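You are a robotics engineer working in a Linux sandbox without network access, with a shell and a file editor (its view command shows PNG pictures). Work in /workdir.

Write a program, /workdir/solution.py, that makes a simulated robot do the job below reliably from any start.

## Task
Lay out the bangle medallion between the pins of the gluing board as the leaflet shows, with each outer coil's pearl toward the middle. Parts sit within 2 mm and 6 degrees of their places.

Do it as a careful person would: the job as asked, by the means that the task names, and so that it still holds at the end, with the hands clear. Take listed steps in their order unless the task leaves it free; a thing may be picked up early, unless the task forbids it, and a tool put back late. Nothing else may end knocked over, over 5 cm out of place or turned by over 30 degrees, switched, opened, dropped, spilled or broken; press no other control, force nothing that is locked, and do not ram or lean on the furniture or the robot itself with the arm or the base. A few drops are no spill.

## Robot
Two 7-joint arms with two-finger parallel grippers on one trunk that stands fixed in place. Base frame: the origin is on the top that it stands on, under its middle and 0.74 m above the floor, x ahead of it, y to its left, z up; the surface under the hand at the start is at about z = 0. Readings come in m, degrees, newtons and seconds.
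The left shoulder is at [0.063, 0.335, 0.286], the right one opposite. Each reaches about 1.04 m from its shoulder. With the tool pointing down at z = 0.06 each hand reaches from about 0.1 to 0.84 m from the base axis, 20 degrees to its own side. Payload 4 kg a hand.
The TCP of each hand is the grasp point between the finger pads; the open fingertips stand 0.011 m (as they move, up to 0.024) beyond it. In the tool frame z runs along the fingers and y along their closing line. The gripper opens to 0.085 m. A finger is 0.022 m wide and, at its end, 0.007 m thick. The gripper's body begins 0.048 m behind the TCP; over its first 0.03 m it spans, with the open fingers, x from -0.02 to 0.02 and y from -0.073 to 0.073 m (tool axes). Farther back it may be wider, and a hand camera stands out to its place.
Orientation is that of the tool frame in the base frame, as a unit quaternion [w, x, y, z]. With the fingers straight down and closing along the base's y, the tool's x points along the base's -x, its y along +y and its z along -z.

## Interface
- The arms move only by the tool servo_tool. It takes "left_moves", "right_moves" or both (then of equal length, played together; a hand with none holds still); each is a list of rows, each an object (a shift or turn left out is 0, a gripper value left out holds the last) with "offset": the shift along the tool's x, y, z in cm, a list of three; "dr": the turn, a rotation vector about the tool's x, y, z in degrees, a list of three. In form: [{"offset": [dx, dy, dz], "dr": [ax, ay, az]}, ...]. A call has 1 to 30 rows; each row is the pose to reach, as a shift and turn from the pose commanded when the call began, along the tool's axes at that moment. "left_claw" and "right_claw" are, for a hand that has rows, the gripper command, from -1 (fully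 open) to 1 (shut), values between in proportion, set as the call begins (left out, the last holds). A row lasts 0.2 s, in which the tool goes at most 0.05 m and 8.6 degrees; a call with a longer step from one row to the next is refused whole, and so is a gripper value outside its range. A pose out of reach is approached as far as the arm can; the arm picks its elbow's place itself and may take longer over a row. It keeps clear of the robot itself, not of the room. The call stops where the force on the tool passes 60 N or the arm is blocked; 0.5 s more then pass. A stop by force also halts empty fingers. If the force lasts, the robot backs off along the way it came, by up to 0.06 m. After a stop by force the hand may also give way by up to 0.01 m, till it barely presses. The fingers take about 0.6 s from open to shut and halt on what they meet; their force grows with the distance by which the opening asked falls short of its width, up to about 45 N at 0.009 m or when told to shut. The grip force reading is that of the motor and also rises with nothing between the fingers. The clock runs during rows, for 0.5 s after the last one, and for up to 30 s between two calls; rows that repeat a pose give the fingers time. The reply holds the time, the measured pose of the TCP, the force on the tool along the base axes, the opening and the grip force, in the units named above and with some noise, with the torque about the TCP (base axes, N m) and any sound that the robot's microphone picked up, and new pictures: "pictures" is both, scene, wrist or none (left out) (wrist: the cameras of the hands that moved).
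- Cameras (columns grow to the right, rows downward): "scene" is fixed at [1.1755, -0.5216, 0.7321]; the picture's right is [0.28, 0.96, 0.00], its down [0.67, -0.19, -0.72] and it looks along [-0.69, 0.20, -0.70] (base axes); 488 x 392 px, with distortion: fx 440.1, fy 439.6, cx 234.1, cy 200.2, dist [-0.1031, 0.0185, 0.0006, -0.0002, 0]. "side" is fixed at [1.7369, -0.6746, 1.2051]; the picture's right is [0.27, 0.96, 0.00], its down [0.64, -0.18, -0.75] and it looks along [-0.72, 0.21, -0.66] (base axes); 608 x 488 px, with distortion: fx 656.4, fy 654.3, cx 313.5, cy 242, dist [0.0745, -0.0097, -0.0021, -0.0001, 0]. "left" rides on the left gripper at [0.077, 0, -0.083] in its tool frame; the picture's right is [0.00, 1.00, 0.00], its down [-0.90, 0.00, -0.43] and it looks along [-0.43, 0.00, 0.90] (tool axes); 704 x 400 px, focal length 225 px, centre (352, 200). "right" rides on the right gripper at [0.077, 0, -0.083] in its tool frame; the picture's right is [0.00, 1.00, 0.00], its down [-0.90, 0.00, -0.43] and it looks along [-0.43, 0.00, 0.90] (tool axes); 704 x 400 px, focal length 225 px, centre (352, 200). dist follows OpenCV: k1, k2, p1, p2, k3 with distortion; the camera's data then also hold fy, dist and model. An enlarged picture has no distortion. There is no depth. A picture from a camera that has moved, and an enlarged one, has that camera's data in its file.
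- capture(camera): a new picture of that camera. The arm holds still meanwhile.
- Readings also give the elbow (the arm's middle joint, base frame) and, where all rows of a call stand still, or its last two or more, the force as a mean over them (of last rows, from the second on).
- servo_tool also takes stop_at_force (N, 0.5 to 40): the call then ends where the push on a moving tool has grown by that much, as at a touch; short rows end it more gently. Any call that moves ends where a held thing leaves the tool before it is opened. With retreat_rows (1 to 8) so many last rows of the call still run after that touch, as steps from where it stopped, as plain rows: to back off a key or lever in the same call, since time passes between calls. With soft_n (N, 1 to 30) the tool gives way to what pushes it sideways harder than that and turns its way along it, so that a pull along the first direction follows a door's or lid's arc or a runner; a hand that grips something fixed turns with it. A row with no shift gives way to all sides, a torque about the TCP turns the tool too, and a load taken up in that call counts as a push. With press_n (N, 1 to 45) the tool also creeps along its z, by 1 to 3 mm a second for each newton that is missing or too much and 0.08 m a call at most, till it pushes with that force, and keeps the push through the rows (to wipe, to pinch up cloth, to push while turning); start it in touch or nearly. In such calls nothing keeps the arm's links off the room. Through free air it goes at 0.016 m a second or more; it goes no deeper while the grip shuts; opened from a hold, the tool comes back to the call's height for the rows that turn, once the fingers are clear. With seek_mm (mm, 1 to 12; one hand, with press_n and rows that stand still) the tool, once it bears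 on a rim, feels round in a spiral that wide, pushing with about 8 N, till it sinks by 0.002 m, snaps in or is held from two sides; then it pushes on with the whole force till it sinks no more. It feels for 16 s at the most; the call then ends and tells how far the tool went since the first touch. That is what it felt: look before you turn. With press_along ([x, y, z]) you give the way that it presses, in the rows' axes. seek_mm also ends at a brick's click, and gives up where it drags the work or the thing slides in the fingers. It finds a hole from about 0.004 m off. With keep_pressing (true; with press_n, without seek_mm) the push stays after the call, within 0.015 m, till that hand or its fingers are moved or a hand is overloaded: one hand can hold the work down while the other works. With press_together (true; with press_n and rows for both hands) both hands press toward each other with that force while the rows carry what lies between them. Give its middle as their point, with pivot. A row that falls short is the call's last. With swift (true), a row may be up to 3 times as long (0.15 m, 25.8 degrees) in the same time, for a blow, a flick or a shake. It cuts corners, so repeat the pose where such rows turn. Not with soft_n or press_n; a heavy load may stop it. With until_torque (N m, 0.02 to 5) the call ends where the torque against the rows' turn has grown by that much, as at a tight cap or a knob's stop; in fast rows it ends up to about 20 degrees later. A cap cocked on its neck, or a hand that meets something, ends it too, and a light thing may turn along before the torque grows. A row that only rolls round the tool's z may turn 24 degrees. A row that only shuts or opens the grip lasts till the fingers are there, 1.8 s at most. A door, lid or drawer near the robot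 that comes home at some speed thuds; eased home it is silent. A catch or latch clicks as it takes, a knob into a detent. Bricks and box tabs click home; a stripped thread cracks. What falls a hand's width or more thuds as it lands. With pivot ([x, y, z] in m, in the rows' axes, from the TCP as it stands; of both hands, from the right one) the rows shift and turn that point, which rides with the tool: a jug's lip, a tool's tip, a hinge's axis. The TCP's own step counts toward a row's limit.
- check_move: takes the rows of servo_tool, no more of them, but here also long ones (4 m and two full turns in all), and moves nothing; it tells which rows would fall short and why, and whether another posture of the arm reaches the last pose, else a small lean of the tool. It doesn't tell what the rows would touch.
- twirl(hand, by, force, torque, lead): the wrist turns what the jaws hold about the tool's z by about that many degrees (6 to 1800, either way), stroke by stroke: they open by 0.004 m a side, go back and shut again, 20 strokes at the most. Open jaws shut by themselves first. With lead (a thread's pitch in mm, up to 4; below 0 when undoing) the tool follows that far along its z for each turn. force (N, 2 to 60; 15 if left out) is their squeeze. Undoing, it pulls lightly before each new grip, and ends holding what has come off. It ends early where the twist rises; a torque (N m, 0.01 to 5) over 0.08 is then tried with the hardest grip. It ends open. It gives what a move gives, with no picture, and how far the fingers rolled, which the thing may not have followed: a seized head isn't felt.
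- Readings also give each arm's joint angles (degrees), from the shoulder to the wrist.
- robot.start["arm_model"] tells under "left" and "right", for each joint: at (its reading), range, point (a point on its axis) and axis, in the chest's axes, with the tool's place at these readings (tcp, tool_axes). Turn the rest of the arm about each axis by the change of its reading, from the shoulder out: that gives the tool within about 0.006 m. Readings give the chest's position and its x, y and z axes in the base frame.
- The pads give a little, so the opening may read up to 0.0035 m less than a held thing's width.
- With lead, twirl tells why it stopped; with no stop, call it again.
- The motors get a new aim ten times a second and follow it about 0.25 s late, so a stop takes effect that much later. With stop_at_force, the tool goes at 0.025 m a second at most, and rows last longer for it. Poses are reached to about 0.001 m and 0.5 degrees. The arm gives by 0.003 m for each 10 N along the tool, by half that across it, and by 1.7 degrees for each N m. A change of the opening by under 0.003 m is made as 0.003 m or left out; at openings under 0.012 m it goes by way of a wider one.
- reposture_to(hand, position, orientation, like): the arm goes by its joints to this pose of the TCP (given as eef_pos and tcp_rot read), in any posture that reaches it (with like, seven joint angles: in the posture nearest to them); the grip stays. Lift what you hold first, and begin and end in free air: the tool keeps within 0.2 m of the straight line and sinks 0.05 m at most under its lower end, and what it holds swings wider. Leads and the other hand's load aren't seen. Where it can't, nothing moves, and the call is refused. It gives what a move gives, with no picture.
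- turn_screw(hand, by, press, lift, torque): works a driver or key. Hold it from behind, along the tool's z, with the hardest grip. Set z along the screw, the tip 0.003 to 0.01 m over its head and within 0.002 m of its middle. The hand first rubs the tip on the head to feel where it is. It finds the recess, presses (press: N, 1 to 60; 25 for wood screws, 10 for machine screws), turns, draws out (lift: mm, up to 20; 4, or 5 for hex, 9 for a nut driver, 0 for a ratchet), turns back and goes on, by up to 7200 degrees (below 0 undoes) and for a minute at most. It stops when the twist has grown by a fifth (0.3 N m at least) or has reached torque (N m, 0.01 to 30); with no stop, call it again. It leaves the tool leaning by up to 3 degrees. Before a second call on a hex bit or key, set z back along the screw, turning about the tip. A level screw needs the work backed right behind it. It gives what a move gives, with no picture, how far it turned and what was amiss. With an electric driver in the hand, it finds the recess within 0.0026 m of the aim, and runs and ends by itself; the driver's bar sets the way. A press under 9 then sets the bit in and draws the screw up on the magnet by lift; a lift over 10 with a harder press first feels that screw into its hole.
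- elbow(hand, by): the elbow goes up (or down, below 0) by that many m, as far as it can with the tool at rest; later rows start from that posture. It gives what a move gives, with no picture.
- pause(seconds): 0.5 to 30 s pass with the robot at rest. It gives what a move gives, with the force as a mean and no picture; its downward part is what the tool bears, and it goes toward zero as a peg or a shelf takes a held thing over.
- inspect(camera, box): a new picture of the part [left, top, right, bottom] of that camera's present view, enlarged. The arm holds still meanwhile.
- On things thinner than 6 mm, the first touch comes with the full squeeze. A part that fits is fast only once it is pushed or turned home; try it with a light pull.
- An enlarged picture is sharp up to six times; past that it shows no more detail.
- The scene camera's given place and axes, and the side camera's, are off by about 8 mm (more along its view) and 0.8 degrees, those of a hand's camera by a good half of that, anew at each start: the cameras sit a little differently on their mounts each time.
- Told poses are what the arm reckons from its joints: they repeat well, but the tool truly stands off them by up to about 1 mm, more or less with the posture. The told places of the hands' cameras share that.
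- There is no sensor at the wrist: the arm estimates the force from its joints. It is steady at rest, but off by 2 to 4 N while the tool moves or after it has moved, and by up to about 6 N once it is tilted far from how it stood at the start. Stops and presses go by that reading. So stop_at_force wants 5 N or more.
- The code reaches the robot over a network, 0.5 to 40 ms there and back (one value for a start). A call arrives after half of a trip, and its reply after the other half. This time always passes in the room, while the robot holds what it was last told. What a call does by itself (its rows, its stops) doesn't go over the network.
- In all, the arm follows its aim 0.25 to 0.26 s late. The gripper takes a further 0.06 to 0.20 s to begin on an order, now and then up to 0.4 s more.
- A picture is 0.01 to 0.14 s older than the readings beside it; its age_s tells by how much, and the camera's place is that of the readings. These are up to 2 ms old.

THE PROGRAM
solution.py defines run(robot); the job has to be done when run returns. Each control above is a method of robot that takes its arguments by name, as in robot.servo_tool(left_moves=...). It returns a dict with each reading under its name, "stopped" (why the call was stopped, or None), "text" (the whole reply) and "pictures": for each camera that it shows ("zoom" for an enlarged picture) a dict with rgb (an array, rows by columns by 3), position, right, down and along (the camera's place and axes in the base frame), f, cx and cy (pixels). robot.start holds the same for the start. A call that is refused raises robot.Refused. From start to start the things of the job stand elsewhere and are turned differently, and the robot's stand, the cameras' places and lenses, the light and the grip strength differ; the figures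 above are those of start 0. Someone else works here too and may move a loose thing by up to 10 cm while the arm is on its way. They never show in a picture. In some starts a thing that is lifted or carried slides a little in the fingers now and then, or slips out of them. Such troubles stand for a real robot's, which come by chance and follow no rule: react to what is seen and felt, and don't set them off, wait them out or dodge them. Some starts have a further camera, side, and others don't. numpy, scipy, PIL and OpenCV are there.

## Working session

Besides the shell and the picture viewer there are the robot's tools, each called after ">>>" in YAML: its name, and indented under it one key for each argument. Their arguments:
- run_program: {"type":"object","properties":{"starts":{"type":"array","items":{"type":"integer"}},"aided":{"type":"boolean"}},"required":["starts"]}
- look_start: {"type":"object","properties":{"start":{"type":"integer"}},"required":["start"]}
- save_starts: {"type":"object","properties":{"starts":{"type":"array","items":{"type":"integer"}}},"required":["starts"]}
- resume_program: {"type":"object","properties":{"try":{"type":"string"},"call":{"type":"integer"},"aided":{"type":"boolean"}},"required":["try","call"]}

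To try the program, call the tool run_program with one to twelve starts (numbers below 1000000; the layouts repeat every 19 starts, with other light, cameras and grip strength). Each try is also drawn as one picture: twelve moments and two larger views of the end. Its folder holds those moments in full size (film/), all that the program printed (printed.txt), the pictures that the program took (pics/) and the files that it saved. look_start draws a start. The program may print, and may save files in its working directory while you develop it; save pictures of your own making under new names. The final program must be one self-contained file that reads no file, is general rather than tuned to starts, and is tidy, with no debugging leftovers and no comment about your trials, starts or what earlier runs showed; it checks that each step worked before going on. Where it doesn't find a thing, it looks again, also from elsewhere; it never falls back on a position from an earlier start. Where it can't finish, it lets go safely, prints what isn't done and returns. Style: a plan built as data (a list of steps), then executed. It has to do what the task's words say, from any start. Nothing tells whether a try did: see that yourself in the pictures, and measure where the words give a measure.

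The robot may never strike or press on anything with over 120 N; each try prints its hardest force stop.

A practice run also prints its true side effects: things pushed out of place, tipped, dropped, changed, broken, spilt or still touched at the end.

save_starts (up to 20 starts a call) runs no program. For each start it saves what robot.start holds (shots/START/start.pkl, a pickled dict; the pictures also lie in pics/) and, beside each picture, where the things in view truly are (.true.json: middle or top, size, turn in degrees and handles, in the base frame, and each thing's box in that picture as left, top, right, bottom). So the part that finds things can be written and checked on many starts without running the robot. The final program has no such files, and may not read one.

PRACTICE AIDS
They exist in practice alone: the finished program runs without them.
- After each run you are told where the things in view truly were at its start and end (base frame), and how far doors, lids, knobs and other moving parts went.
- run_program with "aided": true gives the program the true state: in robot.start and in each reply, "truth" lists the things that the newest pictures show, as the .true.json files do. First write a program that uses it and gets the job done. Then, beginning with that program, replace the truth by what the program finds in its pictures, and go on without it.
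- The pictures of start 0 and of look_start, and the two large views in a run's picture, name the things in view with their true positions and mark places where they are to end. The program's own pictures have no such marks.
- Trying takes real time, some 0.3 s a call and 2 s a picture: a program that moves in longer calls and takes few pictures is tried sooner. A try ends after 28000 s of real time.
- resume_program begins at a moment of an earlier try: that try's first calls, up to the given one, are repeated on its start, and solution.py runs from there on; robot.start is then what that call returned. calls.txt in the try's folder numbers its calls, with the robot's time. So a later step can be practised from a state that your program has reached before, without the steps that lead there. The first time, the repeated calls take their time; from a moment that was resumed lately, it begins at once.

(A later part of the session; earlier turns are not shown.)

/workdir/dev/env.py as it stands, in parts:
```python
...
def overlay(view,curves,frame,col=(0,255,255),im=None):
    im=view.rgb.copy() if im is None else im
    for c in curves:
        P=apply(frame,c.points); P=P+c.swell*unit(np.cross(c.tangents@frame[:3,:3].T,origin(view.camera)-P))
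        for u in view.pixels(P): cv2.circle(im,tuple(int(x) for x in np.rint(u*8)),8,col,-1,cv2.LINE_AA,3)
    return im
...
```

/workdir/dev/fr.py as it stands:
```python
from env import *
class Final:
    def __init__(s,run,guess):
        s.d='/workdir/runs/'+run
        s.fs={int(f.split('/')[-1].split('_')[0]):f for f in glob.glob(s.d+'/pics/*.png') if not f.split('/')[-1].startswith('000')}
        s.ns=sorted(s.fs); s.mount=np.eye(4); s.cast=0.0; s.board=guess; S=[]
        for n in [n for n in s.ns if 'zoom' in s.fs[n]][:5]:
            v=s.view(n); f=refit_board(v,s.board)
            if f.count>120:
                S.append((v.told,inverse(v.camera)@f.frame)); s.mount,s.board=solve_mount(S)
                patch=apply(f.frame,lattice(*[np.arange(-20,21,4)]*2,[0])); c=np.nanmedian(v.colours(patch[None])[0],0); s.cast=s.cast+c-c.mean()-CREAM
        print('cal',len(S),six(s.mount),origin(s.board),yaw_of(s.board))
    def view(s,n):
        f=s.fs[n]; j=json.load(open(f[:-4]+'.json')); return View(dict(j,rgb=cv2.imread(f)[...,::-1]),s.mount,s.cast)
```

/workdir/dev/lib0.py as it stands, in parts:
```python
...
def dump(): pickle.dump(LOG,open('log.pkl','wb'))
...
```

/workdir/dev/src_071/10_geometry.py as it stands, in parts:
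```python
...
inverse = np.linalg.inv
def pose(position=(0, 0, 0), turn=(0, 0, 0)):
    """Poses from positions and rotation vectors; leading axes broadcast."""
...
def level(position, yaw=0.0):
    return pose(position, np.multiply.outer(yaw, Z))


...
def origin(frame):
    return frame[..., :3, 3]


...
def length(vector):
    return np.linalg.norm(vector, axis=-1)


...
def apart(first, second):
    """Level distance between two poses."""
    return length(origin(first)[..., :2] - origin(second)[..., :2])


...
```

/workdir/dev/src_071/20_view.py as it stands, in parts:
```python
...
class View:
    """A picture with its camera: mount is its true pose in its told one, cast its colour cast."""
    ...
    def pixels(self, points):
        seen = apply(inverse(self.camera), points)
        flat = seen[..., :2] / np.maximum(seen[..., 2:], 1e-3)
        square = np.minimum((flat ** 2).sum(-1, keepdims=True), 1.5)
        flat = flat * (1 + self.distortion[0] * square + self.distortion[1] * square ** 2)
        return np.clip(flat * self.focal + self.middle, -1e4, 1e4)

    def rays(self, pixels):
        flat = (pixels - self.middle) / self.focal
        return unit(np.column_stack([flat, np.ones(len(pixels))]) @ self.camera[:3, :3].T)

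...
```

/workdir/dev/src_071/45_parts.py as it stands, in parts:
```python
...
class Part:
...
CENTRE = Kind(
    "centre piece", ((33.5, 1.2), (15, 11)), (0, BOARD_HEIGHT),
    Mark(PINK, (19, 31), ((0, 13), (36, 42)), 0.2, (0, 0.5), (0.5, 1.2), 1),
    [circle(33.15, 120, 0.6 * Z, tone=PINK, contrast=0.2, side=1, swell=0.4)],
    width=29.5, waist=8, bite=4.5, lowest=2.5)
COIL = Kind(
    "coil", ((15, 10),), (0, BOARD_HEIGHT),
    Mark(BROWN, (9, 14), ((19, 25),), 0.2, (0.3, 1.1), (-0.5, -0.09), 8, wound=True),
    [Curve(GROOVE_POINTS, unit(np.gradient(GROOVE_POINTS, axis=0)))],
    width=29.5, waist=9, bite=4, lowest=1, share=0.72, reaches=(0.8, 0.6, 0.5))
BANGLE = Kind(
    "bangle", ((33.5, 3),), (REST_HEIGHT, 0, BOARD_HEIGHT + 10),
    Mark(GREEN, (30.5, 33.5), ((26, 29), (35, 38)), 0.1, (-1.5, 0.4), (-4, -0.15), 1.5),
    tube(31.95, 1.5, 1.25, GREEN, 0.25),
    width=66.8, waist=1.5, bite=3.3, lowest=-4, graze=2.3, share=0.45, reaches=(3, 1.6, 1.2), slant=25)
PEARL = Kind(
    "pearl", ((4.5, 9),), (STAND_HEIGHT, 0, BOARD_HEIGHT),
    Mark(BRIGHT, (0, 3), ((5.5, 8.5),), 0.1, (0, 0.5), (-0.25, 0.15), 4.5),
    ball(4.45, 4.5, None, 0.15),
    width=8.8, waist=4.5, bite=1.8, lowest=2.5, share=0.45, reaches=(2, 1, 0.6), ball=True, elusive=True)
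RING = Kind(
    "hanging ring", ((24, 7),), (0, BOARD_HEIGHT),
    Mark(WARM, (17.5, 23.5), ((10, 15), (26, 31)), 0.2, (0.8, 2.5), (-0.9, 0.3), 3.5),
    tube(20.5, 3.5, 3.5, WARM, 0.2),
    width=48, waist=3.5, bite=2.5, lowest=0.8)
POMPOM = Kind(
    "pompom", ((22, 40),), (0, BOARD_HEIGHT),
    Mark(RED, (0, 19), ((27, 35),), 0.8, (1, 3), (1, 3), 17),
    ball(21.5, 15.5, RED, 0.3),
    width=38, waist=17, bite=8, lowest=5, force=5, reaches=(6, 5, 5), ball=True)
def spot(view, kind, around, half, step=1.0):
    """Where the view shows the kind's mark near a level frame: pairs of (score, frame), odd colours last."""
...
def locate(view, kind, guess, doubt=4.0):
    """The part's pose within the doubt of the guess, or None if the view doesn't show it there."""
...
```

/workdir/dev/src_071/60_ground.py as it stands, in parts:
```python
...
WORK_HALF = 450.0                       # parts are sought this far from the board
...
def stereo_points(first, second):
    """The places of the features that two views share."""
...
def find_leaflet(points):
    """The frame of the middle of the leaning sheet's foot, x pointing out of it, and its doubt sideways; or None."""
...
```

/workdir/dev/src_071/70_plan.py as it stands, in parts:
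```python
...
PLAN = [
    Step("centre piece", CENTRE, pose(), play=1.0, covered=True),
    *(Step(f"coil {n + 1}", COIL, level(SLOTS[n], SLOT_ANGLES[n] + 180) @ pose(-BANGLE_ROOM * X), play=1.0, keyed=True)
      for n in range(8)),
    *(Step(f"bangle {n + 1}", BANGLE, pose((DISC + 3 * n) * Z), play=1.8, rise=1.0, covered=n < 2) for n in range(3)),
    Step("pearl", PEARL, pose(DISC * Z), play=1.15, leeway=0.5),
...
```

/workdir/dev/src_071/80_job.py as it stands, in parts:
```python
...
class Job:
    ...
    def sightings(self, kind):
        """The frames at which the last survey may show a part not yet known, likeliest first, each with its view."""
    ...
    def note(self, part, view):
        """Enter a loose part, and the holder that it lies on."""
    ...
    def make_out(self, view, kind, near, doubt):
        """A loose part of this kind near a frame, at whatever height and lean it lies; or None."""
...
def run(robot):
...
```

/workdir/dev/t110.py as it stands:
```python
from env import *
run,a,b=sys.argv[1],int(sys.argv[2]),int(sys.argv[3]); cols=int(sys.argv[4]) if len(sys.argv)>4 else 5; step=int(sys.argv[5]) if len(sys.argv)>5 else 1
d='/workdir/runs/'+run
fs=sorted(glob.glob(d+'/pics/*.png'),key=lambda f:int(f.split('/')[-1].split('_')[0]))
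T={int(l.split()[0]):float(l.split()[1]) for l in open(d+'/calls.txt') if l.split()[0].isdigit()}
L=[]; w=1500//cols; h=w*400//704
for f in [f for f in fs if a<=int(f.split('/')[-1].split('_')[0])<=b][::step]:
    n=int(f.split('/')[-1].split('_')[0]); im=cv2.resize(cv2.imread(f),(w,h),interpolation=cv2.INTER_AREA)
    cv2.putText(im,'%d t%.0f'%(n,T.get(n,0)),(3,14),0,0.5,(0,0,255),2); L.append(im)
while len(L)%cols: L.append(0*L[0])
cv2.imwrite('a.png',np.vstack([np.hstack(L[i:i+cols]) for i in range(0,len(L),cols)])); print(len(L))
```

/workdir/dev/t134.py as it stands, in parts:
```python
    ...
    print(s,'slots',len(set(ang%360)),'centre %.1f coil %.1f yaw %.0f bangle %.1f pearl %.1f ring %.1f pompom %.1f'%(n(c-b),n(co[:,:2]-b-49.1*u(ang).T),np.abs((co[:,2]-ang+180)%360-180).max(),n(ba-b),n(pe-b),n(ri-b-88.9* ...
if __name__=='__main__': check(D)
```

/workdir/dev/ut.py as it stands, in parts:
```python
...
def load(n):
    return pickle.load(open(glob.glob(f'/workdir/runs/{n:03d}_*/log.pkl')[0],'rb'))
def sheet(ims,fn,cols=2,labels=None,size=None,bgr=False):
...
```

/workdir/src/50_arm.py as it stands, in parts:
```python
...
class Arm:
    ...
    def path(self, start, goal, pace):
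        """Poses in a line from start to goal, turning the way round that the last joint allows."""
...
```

View /workdir/dev/a.png

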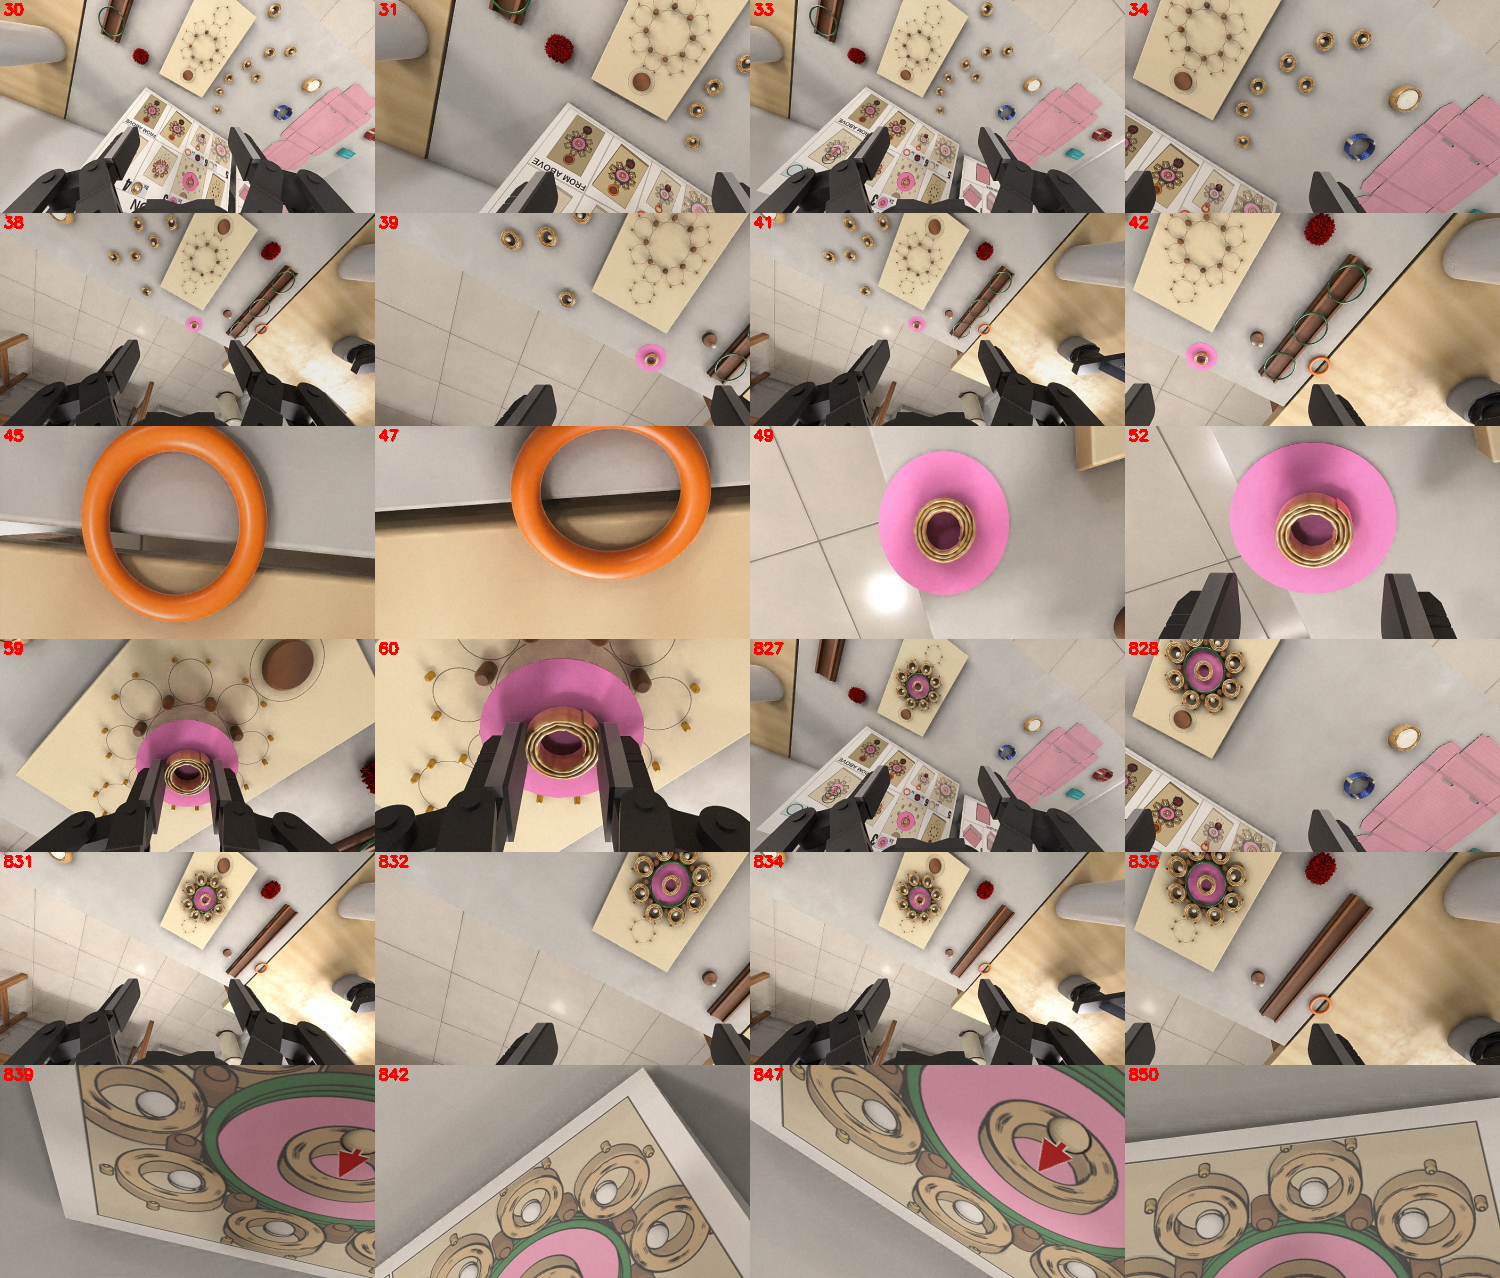

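```bash
cd /workdir/dev; python t110.py 072_start150 560 700 6 1; cat > t136.py <<'E'
from fr import *
F=Final('072_start150',level((496.5,-451,18),-135))
for ns in ((31,34,39,42),(828,832,835)):
  finds=[]
  for n in ns:
    v=F.view(n)
    for h in PEARL.levels:
        for sc,fr in spot(v,PEARL,level([*origin(F.board)[:2],h]),WORK_HALF,1.25): finds.append((sc+0.15*(h==18)+0.1*(h==12),n,h,origin(fr).round()))
  for f in sorted(finds,key=lambda f:-f[0])[:22]: print('%.2f'%f[0],*f[1:],'TRUE' if length(f[3][:2]-[445,-253])<8 else '')
  print()
E
python t136.py
```

```text
60
cal 5 [ 3.3   2.91  4.01 -0.1  -0.01 -0.02] [ 496.33 -450.85   17.95] -135.20926657653857
0.81 31 18.0 [ 523. -592.   18.] 
0.79 31 18.0 [ 191. -636.   18.] 
0.78 31 12.0 [ 226. -688.   12.] 
0.78 31 0 [ 219. -696.    0.] 
0.76 31 12.0 [ 524. -595.   12.] 
0.75 31 18.0 [ 554. -558.   18.] 
0.75 31 12.0 [ 555. -560.   12.] 
0.75 31 18.0 [ 229. -685.   18.] 
0.74 34 18.0 [ 620. -527.   18.] 
0.74 31 0 [ 179. -646.    0.] 
0.73 34 18.0 [ 558. -558.   18.] 
0.72 34 18.0 [ 741. -526.   18.] 
0.71 34 12.0 [ 621. -527.   12.] 
0.71 31 12.0 [ 188. -640.   12.] 
0.70 39 12.0 [ 745. -526.   12.] 
0.69 34 18.0 [ 639. -577.   18.] 
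0.68 39 18.0 [ 743. -526.   18.] 
0.67 34 12.0 [ 641. -580.   12.] 
0.66 34 12.0 [ 526. -595.   12.] 
0.66 31 0 [ 526. -600.    0.] 
0.65 34 12.0 [ 744. -527.   12.] 
0.65 31 0 [ 559. -563.    0.] 

0.85 828 18.0 [ 541. -451.   18.] 
0.84 832 18.0 [ 450. -450.   18.] 
0.83 828 18.0 [ 463. -417.   18.] 
0.80 828 12.0 [ 541. -451.   12.] 
0.79 828 12.0 [ 461. -416.   12.] 
0.78 835 12.0 [ 450. -451.   12.] 
0.78 832 12.0 [ 449. -450.   12.] 
0.77 828 18.0 [ 526. -482.   18.] 
0.76 835 18.0 [ 450. -451.   18.] 
0.76 832 12.0 [ 528. -417.   12.] 
0.76 828 12.0 [ 448. -450.   12.] 
0.76 828 18.0 [ 463. -482.   18.] 
0.75 832 18.0 [ 541. -451.   18.] 
0.74 832 18.0 [ 528. -482.   18.] 
0.73 835 12.0 [ 529. -418.   12.] 
0.73 835 18.0 [ 464. -482.   18.] 
0.73 832 18.0 [ 528. -418.   18.] 
0.73 828 18.0 [ 494. -495.   18.] 
0.73 835 12.0 [ 464. -417.   12.] 
0.72 835 18.0 [ 528. -483.   18.] 
0.71 832 18.0 [ 464. -417.   18.] 
0.71 835 0 [ 450. -451.    0.] 
```

View /workdir/dev/a.png

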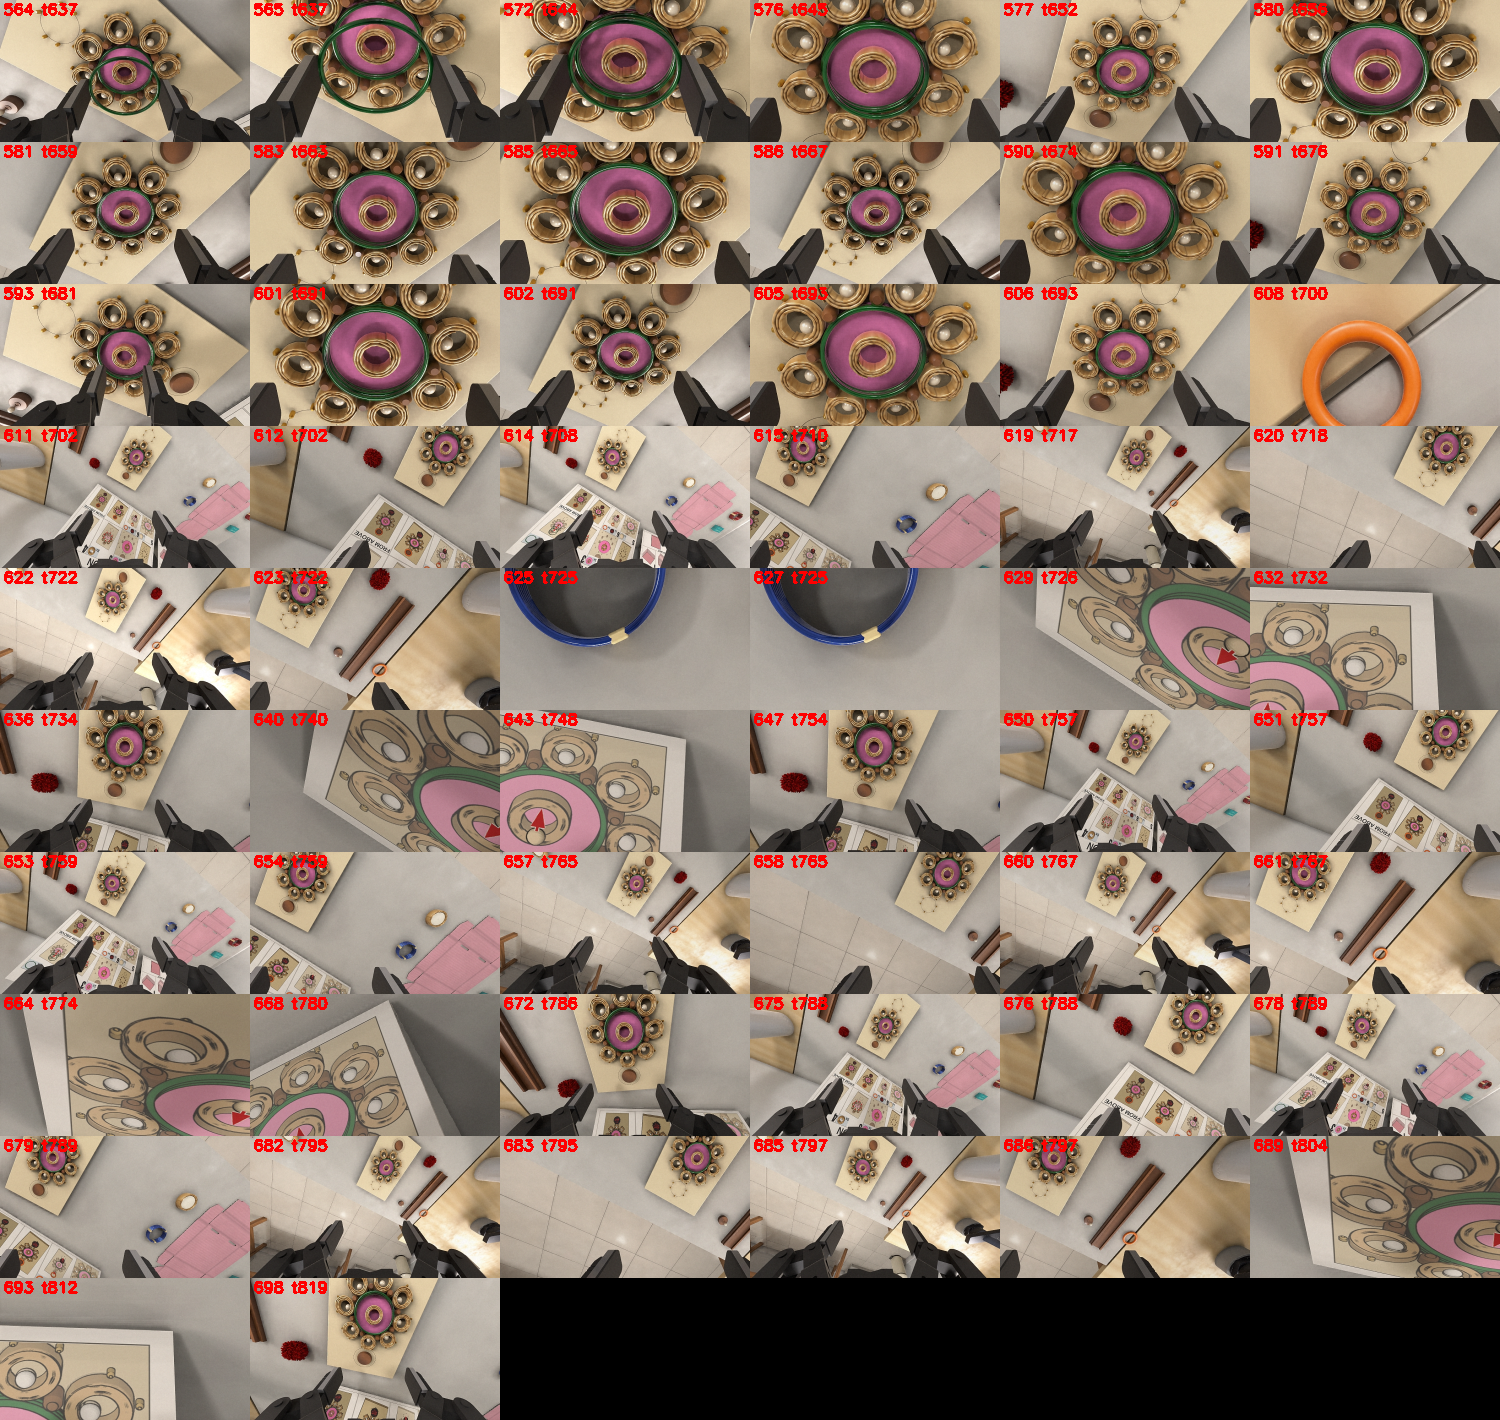

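```bash
cd /workdir/dev; cat ../src/20_view.py; cat > t137.py <<'E'
from fr import *
F=Final('072_start150',level((496.5,-451,18),-135))
ims=[]
for n in (39,42,620,623,832,835):
    v=F.view(n); u=v.pixels(np.array([[445,-253,16.5]]))[0]; x,y=np.rint(u).astype(int)
    p=cv2.copyMakeBorder(v.rgb,40,40,40,40,0)[y:y+80,x:x+80]; ims.append(cv2.resize(p,(400,400),interpolation=cv2.INTER_CUBIC))
    for h in PEARL.levels:
        print(n,h,[('%.2f'%sc,origin(fr).round()) for sc,fr in spot(v,PEARL,level([*origin(F.board)[:2],h]),WORK_HALF,1.25) if apart(fr,pose((445,-253,0)))<12])
sheet(ims,'a.png',3)
E
python t137.py
```

```text
# ---------------------------------------------------------------- pictures

# A tone is a weighted sum of the logarithms of red, green and blue.
BRIGHT = (1 / 3, 1 / 3, 1 / 3)
WARM = (1, 0, -1)
PINK = (1, -2, 1)
GREEN = (-1, 1, 0)
RED = (1, -1, 0)
BROWN = (2 / 3, -1 / 3, -4 / 3)


class View:
    """A picture with its camera: mount is its true pose in its told one, cast its colour cast."""

    def __init__(self, picture, mount=np.eye(4), cast=0.0):
        self.rgb = np.ascontiguousarray(picture["rgb"], np.uint8)
        axes = np.array([picture["right"], picture["down"], picture["along"]], float).T
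        self.told = pose(1000 * np.array(picture["position"]), Rotation.from_matrix(axes).as_rotvec(degrees=True))
        self.mount = mount
        self.focal = np.array([picture["f"], picture.get("fy", picture["f"])])
        self.middle = np.array([picture["cx"], picture["cy"]])
        self.distortion = picture.get("dist", (0, 0))[:2]
        self.logs = cv2.GaussianBlur(np.log(self.rgb + np.float32(10)), (0, 0), 0.7) - np.float32(cast)

    @property
    def camera(self):
        return self.told @ self.mount

    def pixels(self, points):
        seen = apply(inverse(self.camera), points)
        flat = seen[..., :2] / np.maximum(seen[..., 2:], 1e-3)
        square = np.minimum((flat ** 2).sum(-1, keepdims=True), 1.5)
        flat = flat * (1 + self.distortion[0] * square + self.distortion[1] * square ** 2)
        return np.clip(flat * self.focal + self.middle, -1e4, 1e4)

    def rays(self, pixels):
        flat = (pixels - self.middle) / self.focal
        return unit(np.column_stack([flat, np.ones(len(pixels))]) @ self.camera[:3, :3].T)

    def grain(self, point):
        """What one pixel measures at that point."""
        return max((point - origin(self.camera)) @ self.camera[:3, 2], 20.0) / self.focal[0]

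    def colours(self, points, blur=0.0):
        """Log colours at an array of points of shape (rows, columns, 3); NaN outside the picture."""
        logs = cv2.GaussianBlur(self.logs, (0, 0), blur) if blur > 0.7 else self.logs
        where = self.pixels(points).astype(np.float32)
        return cv2.remap(logs, where, None, cv2.INTER_LINEAR, borderValue=(np.nan,) * 3)


class Chart:
    """A view redrawn as a square map of the xy plane of a frame."""

    def __init__(self, view, frame, half, step):
        self.frame, self.step, self.count = frame, step, int(half / step)
        ticks = np.arange(-self.count, self.count + 1) * step
        self.points = apply(frame, lattice(ticks, ticks, [0])).reshape(len(ticks), len(ticks), 3)
        logs = view.colours(self.points, 0.4 * step / view.grain(origin(frame)))
        self.seen = np.isfinite(logs).all(-1)
        fill = np.median(logs[self.seen], 0) if self.seen.any() else 0
        self.logs = np.where(self.seen[..., None], logs, fill).astype(np.float32)

    def tone(self, weights):
        return self.logs @ np.float32(weights)

    def band(self, image, inner, outer, weight=np.ones_like):
        """The mean of the image over a ring about each cell, weighted by a function of the angle round it."""
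        reach = int(outer / self.step) + 1
        rows, columns = np.ogrid[-reach:reach + 1, -reach:reach + 1]
        radius = np.hypot(rows, columns) * self.step
        kernel = np.clip(np.minimum(radius - inner if inner else np.inf, outer - radius) / self.step + 0.5, 0, 1)
        kernel = kernel * weight(np.arctan2(columns, rows)) / kernel.sum()
        return cv2.filter2D(np.float32(image), -1, np.float32(kernel))

    def roundness(self, inner, outer):
        """How far the lines in a ring about each cell run round that cell; 1 at best."""
        bright = self.tone(BRIGHT)
        slope = (cv2.Sobel(bright, -1, 0, 1) + 1j * cv2.Sobel(bright, -1, 1, 0)) / (8 * self.step)
        lines = slope ** 2 / (np.abs(slope) ** 2 + 0.03 ** 2)
        return (self.band(lines.real, inner, outer, lambda angle: np.cos(2 * angle))
                + self.band(lines.imag, inner, outer, lambda angle: np.sin(2 * angle)))

    def peaks(self, score, spacing, least):
        """The cells of the local maxima of a score, best first."""
        top = ndimage.maximum_filter(score, 2 * int(spacing / self.step) + 1)
        cells = np.argwhere((score == top) & (score > least) & self.seen)
        return cells[np.argsort(-score[tuple(cells.T)])]

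    def read(self, image, cells):
        cells = np.clip(np.rint(cells).astype(int), 0, 2 * self.count)
        return image[cells[..., 0], cells[..., 1]]

    def frame_at(self, cell, yaw=0.0):
        return self.frame @ level(np.append((np.asarray(cell) - self.count) * self.step, 0), yaw)


cal 5 [ 3.3   2.91  4.01 -0.1  -0.01 -0.02] [ 496.33 -450.85   17.95] -135.20926657653857
39 12.0 [('0.32', array([ 445., -251.,   12.]))]
39 0 [('0.31', array([ 443., -245.,    0.]))]
39 18.0 [('0.31', array([ 446., -253.,   18.]))]
42 12.0 [('0.30', array([ 446., -252.,   12.]))]
42 0 [('0.31', array([ 446., -246.,    0.]))]
42 18.0 [('0.30', array([ 446., -255.,   18.]))]
620 12.0 [('0.27', array([ 445., -251.,   12.]))]
620 0 [('0.27', array([ 441., -245.,    0.]))]
620 18.0 [('0.26', array([ 446., -255.,   18.]))]
623 12.0 [('0.24', array([ 446., -251.,   12.]))]
623 0 [('0.27', array([ 446., -246.,    0.]))]
623 18.0 [('0.26', array([ 446., -255.,   18.]))]
832 12.0 [('0.25', array([ 446., -251.,   12.]))]
832 0 [('0.27', array([ 443., -243.,    0.]))]
832 18.0 [('0.26', array([ 448., -253.,   18.]))]
835 12.0 [('0.27', array([ 446., -251.,   12.]))]
835 0 [('0.27', array([ 446., -246.,    0.]))]
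835 18.0 [('0.24', array([ 446., -253.,   18.]))]
```

View /workdir/dev/a.png

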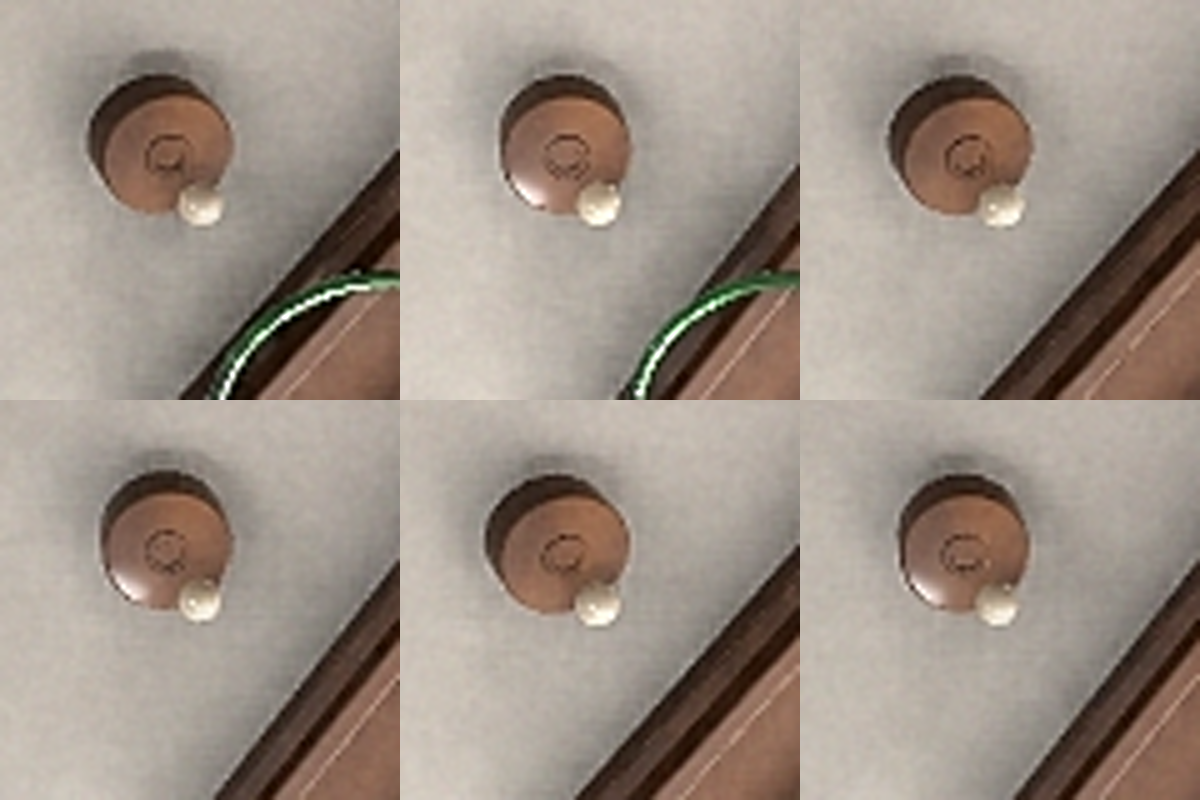

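```bash
cd /workdir/dev; cat > t138.py <<'E'
# cache the first survey of each final-build run
from fr import *
import io,contextlib,os
from multiprocessing import Pool
B={5:((521.5,425,18),-45),8:((486.6,461,18),-45),18:((486.6,461,18),-45),6:((532,-486,18),-135)}
def one(run):
    s=int(run.split('start')[1]); out=f'/workdir/dev/cache/{run}.pkl'
    if os.path.exists(out): return run
    try:
        with contextlib.redirect_stdout(io.StringIO()): F=Final(run,level(*B.get(s%19,((496.5,-451,18),-135))))
        z=[n for n in F.ns if 'zoom' in F.fs[n]]
        ns=[n for n in F.ns if n>z[4]][:8]
        assert ['zoom' in F.fs[n] for n in ns]==[False,True]*4
        V=[F.view(n) for n in ns]
        P=np.vstack([stereo_points(V[0],V[2]),stereo_points(V[4],V[6])]); m=origin(F.board)
        L=find_leaflet(P[length(P[:,:2]-m[:2])<WORK_HALF+100])
        pickle.dump(dict(board=F.board,mount=F.mount,cast=F.cast,files=[F.fs[n] for n in ns[1::2]],leaflet=L,next=[F.fs[n] for n in F.ns if n>ns[-1]][:12]),open(out,'wb'))
        return run
    except Exception as e: return run+' '+repr(e)
if __name__=='__main__':
    os.makedirs('cache',exist_ok=True)
    runs=[d.split('/')[-1] for d in sorted(glob.glob('/workdir/runs/0*')) if int(d.split('/')[-1][:3])>=31 and glob.glob(d+'/pics/0[0-9][0-9]_zoom.json') and 'resume' not in d]
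    print(len(runs))
    with Pool(2) as p: R=p.map(one,runs)
    print([r for r in R if ' ' in r]); print(len(os.listdir('cache')))
E
time timeout 570 python t138.py | cut -c1-2500; for s in $(seq 0 18); do python - <<E
import json,glob
T={}
for f in glob.glob('/workdir/shots/$s/pics/*.true.json'):
    for t in json.load(open(f))['things']:
        if t['name'] in('loose pearl','pearl stand'): T[t['name']]=t['centre']
print($s,T)
E
done
```

```text
152
[]
152
0 {'loose pearl': [0.464, -0.319, 0.017]}
1 {}
2 {'loose pearl': [0.475, -0.284, 0.017]}
3 {'loose pearl': [0.414, -0.347, 0.017]}
4 {}
5 {'loose pearl': [0.432, 0.317, 0.017]}
6 {}
7 {'loose pearl': [0.366, -0.381, 0.017]}
8 {'pearl stand': [0.415, 0.348, 0.007]}
9 {'loose pearl': [0.39, -0.29, 0.017]}
10 {}
11 {'loose pearl': [0.405, -0.292, 0.017]}
12 {'loose pearl': [0.46, -0.31, 0.017]}
13 {'loose pearl': [0.387, -0.344, 0.017]}
14 {'loose pearl': [0.445, -0.339, 0.017]}
15 {'loose pearl': [0.417, -0.342, 0.017]}
16 {'loose pearl': [0.375, -0.298, 0.017]}
17 {'loose pearl': [0.445, -0.253, 0.017]}
18 {'loose pearl': [0.323, 0.351, 0.017]}
real	3m14.837s
user	5m31.520s
sys	0m11.988s
```

```bash
cd /workdir/dev; cat > sv.py <<'E'
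from env import *
from types import SimpleNamespace as NS
TP={0:(464,-319),1:(468,-291),2:(475,-284),3:(414,-347),4:(403,-307),5:(432,317),6:(640,-359),7:(366,-381),8:(415,348),9:(390,-290),11:(405,-292),12:(460,-310),13:(387,-344),14:(445,-339),15:(417,-342),16:(375,-298),17:(445,-253),18:(323,351)}
def pic(f,c): 
    return View(dict(json.load(open(f[:-4]+'.json')),rgb=cv2.imread(f)[...,::-1]),c['mount'],c['cast'])
def job_of(run):
    c=pickle.load(open(f'/workdir/dev/cache/{run}.pkl','rb')); j=Job(None); j.board=c['board']; j.leaflet=c['leaflet']
    j.arm=NS(shoulder=np.array([63,335*np.sign(origin(j.board)[1]),286.])); j.views=[pic(f,c) for f in c['files']]; j.c=c
    return j
def surveyed(run):
    import os
    j=job_of(run); f=f'/workdir/dev/cache/{run}.sv'
    if os.path.exists(f):
        loose,j.rests=pickle.load(open(f,'rb')); K={k.name:k for k in (CENTRE,COIL,BANGLE,RING,POMPOM)}
        j.loose=[Part(K[n],fr) for n,fr in loose]; return j
    for kind in (CENTRE,COIL,BANGLE,RING,POMPOM):
        for frame,view in islice(j.sightings(kind),sum(s.kind is kind for s in PLAN)): j.note(Part(kind,frame),view)
    pickle.dump(([(p.kind.name,p.frame) for p in j.loose],j.rests),open(f,'wb')); return j
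RUNS=sorted(f.split('/')[-1][:-4] for f in glob.glob('/workdir/dev/cache/*.pkl'))
E
cat > t139.py <<'E'
from sv import *
from multiprocessing import Pool
def one(run):
    j=surveyed(run); lay=int(run.split('start')[1])%19
    j.loose=[p for p in j.loose if p.kind not in (RING,POMPOM)] if len(sys.argv)>1 else j.loose
    S=[fr for fr,_ in islice(j.sightings(PEARL),10)]
    if lay not in TP: return '%s lay%d %s'%(run,lay,origin(S[0]).round())
    r=[i for i,fr in enumerate(S) if length(origin(fr)[:2]-TP[lay])<12]
    return None if r and r[0]==0 else '%s lay%d rank %s %s'%(run,lay,r,[origin(f).round().astype(int).tolist() for f in S[:max(r[:1] or [3])]])
if __name__=='__main__':
    with Pool(2) as p:
        for o in p.imap(one,RUNS):
            if o: print(o,flush=True)
E
timeout 3000 python t139.py old > t139.out 2>&1; cat t139.out | cut -c1-200
```

```text
Still running in the background as job /tmp/bash_jobs.1000/42ce51832e17 (pid 19848).
```

```bash
cd /workdir/dev; cat t139.out | cut -c1-200; ls cache/*.sv | wc -l
```

```text
031_start67 lay10 [ 448. -281.   12.]
034_start61 lay4 rank [1] [[409, -187, 12]]
035_start74 lay17 rank [1] [[721, -716, 12]]
035_start78 lay2 rank [1] [[389, -266, 12]]
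039_start86 lay10 [ 451. -281.   12.]
59
```

```bash
cd /workdir/dev; cat > t140.py <<'E'
from sv import *
j=surveyed('072_start150'); j.loose=[p for p in j.loose if p.kind not in (RING,POMPOM)]
S=[fr for fr,_ in islice(j.sightings(PEARL),6)]; print([origin(f).round() for f in S]); print(six(j.leaflet[0]),j.leaflet[1])
d='/workdir/runs/072_start150/pics/%03d_zoom.png'; ims=[]
for n in (45,47,625,629,632,640,643):
    v=pic(d%n,j.c); r=v.rays(np.array([[352.,200]]))[0]; e=origin(v.camera); lead=pose(e+r*(12-e[2])/r[2])
    p=j.make_out(v,PEARL,lead,14); im=v.rgb
    if p:
        f=locate(v,PEARL,p.frame); im=overlay(v,PEARL.curves,p.frame)
        print(n,origin(p.frame).round(1),f and f.share,'leaflet local',origin(inverse(j.leaflet[0])@p.frame).round())
    else: print(n,None)
    ims.append(im)
sheet(ims,'a.png',3,size=(528,300))
E
python t140.py
```

```text
[array([ 445., -251.,   12.]), array([ 329., -171.,   12.]), array([ 718., -717.,   12.]), array([ 393., -111.,   12.]), array([ 404., -231.,   12.]), array([ 466., -125.,   12.])]
[ 432.59 -695.09    0.      0.      0.     37.  ] 28.556369571387734
45 [ 326.3 -156.5    0. ] 0.5138888888888888 leaflet local [239. 494.   0.]
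47 None
625 None
629 [ 514.4 -834.6   -0. ] 0.5416666666666666 leaflet local [ -19. -161.   -0.]
632 [ 504.  -841.5   12. ] 0.5833333333333334 leaflet local [ -31. -160.   12.]
640 [ 506.6 -850.9   12. ] 0.5694444444444444 leaflet local [ -35. -169.   12.]
643 [ 501.4 -848.2    0. ] 0.6666666666666666 leaflet local [ -37. -164.    0.]
```

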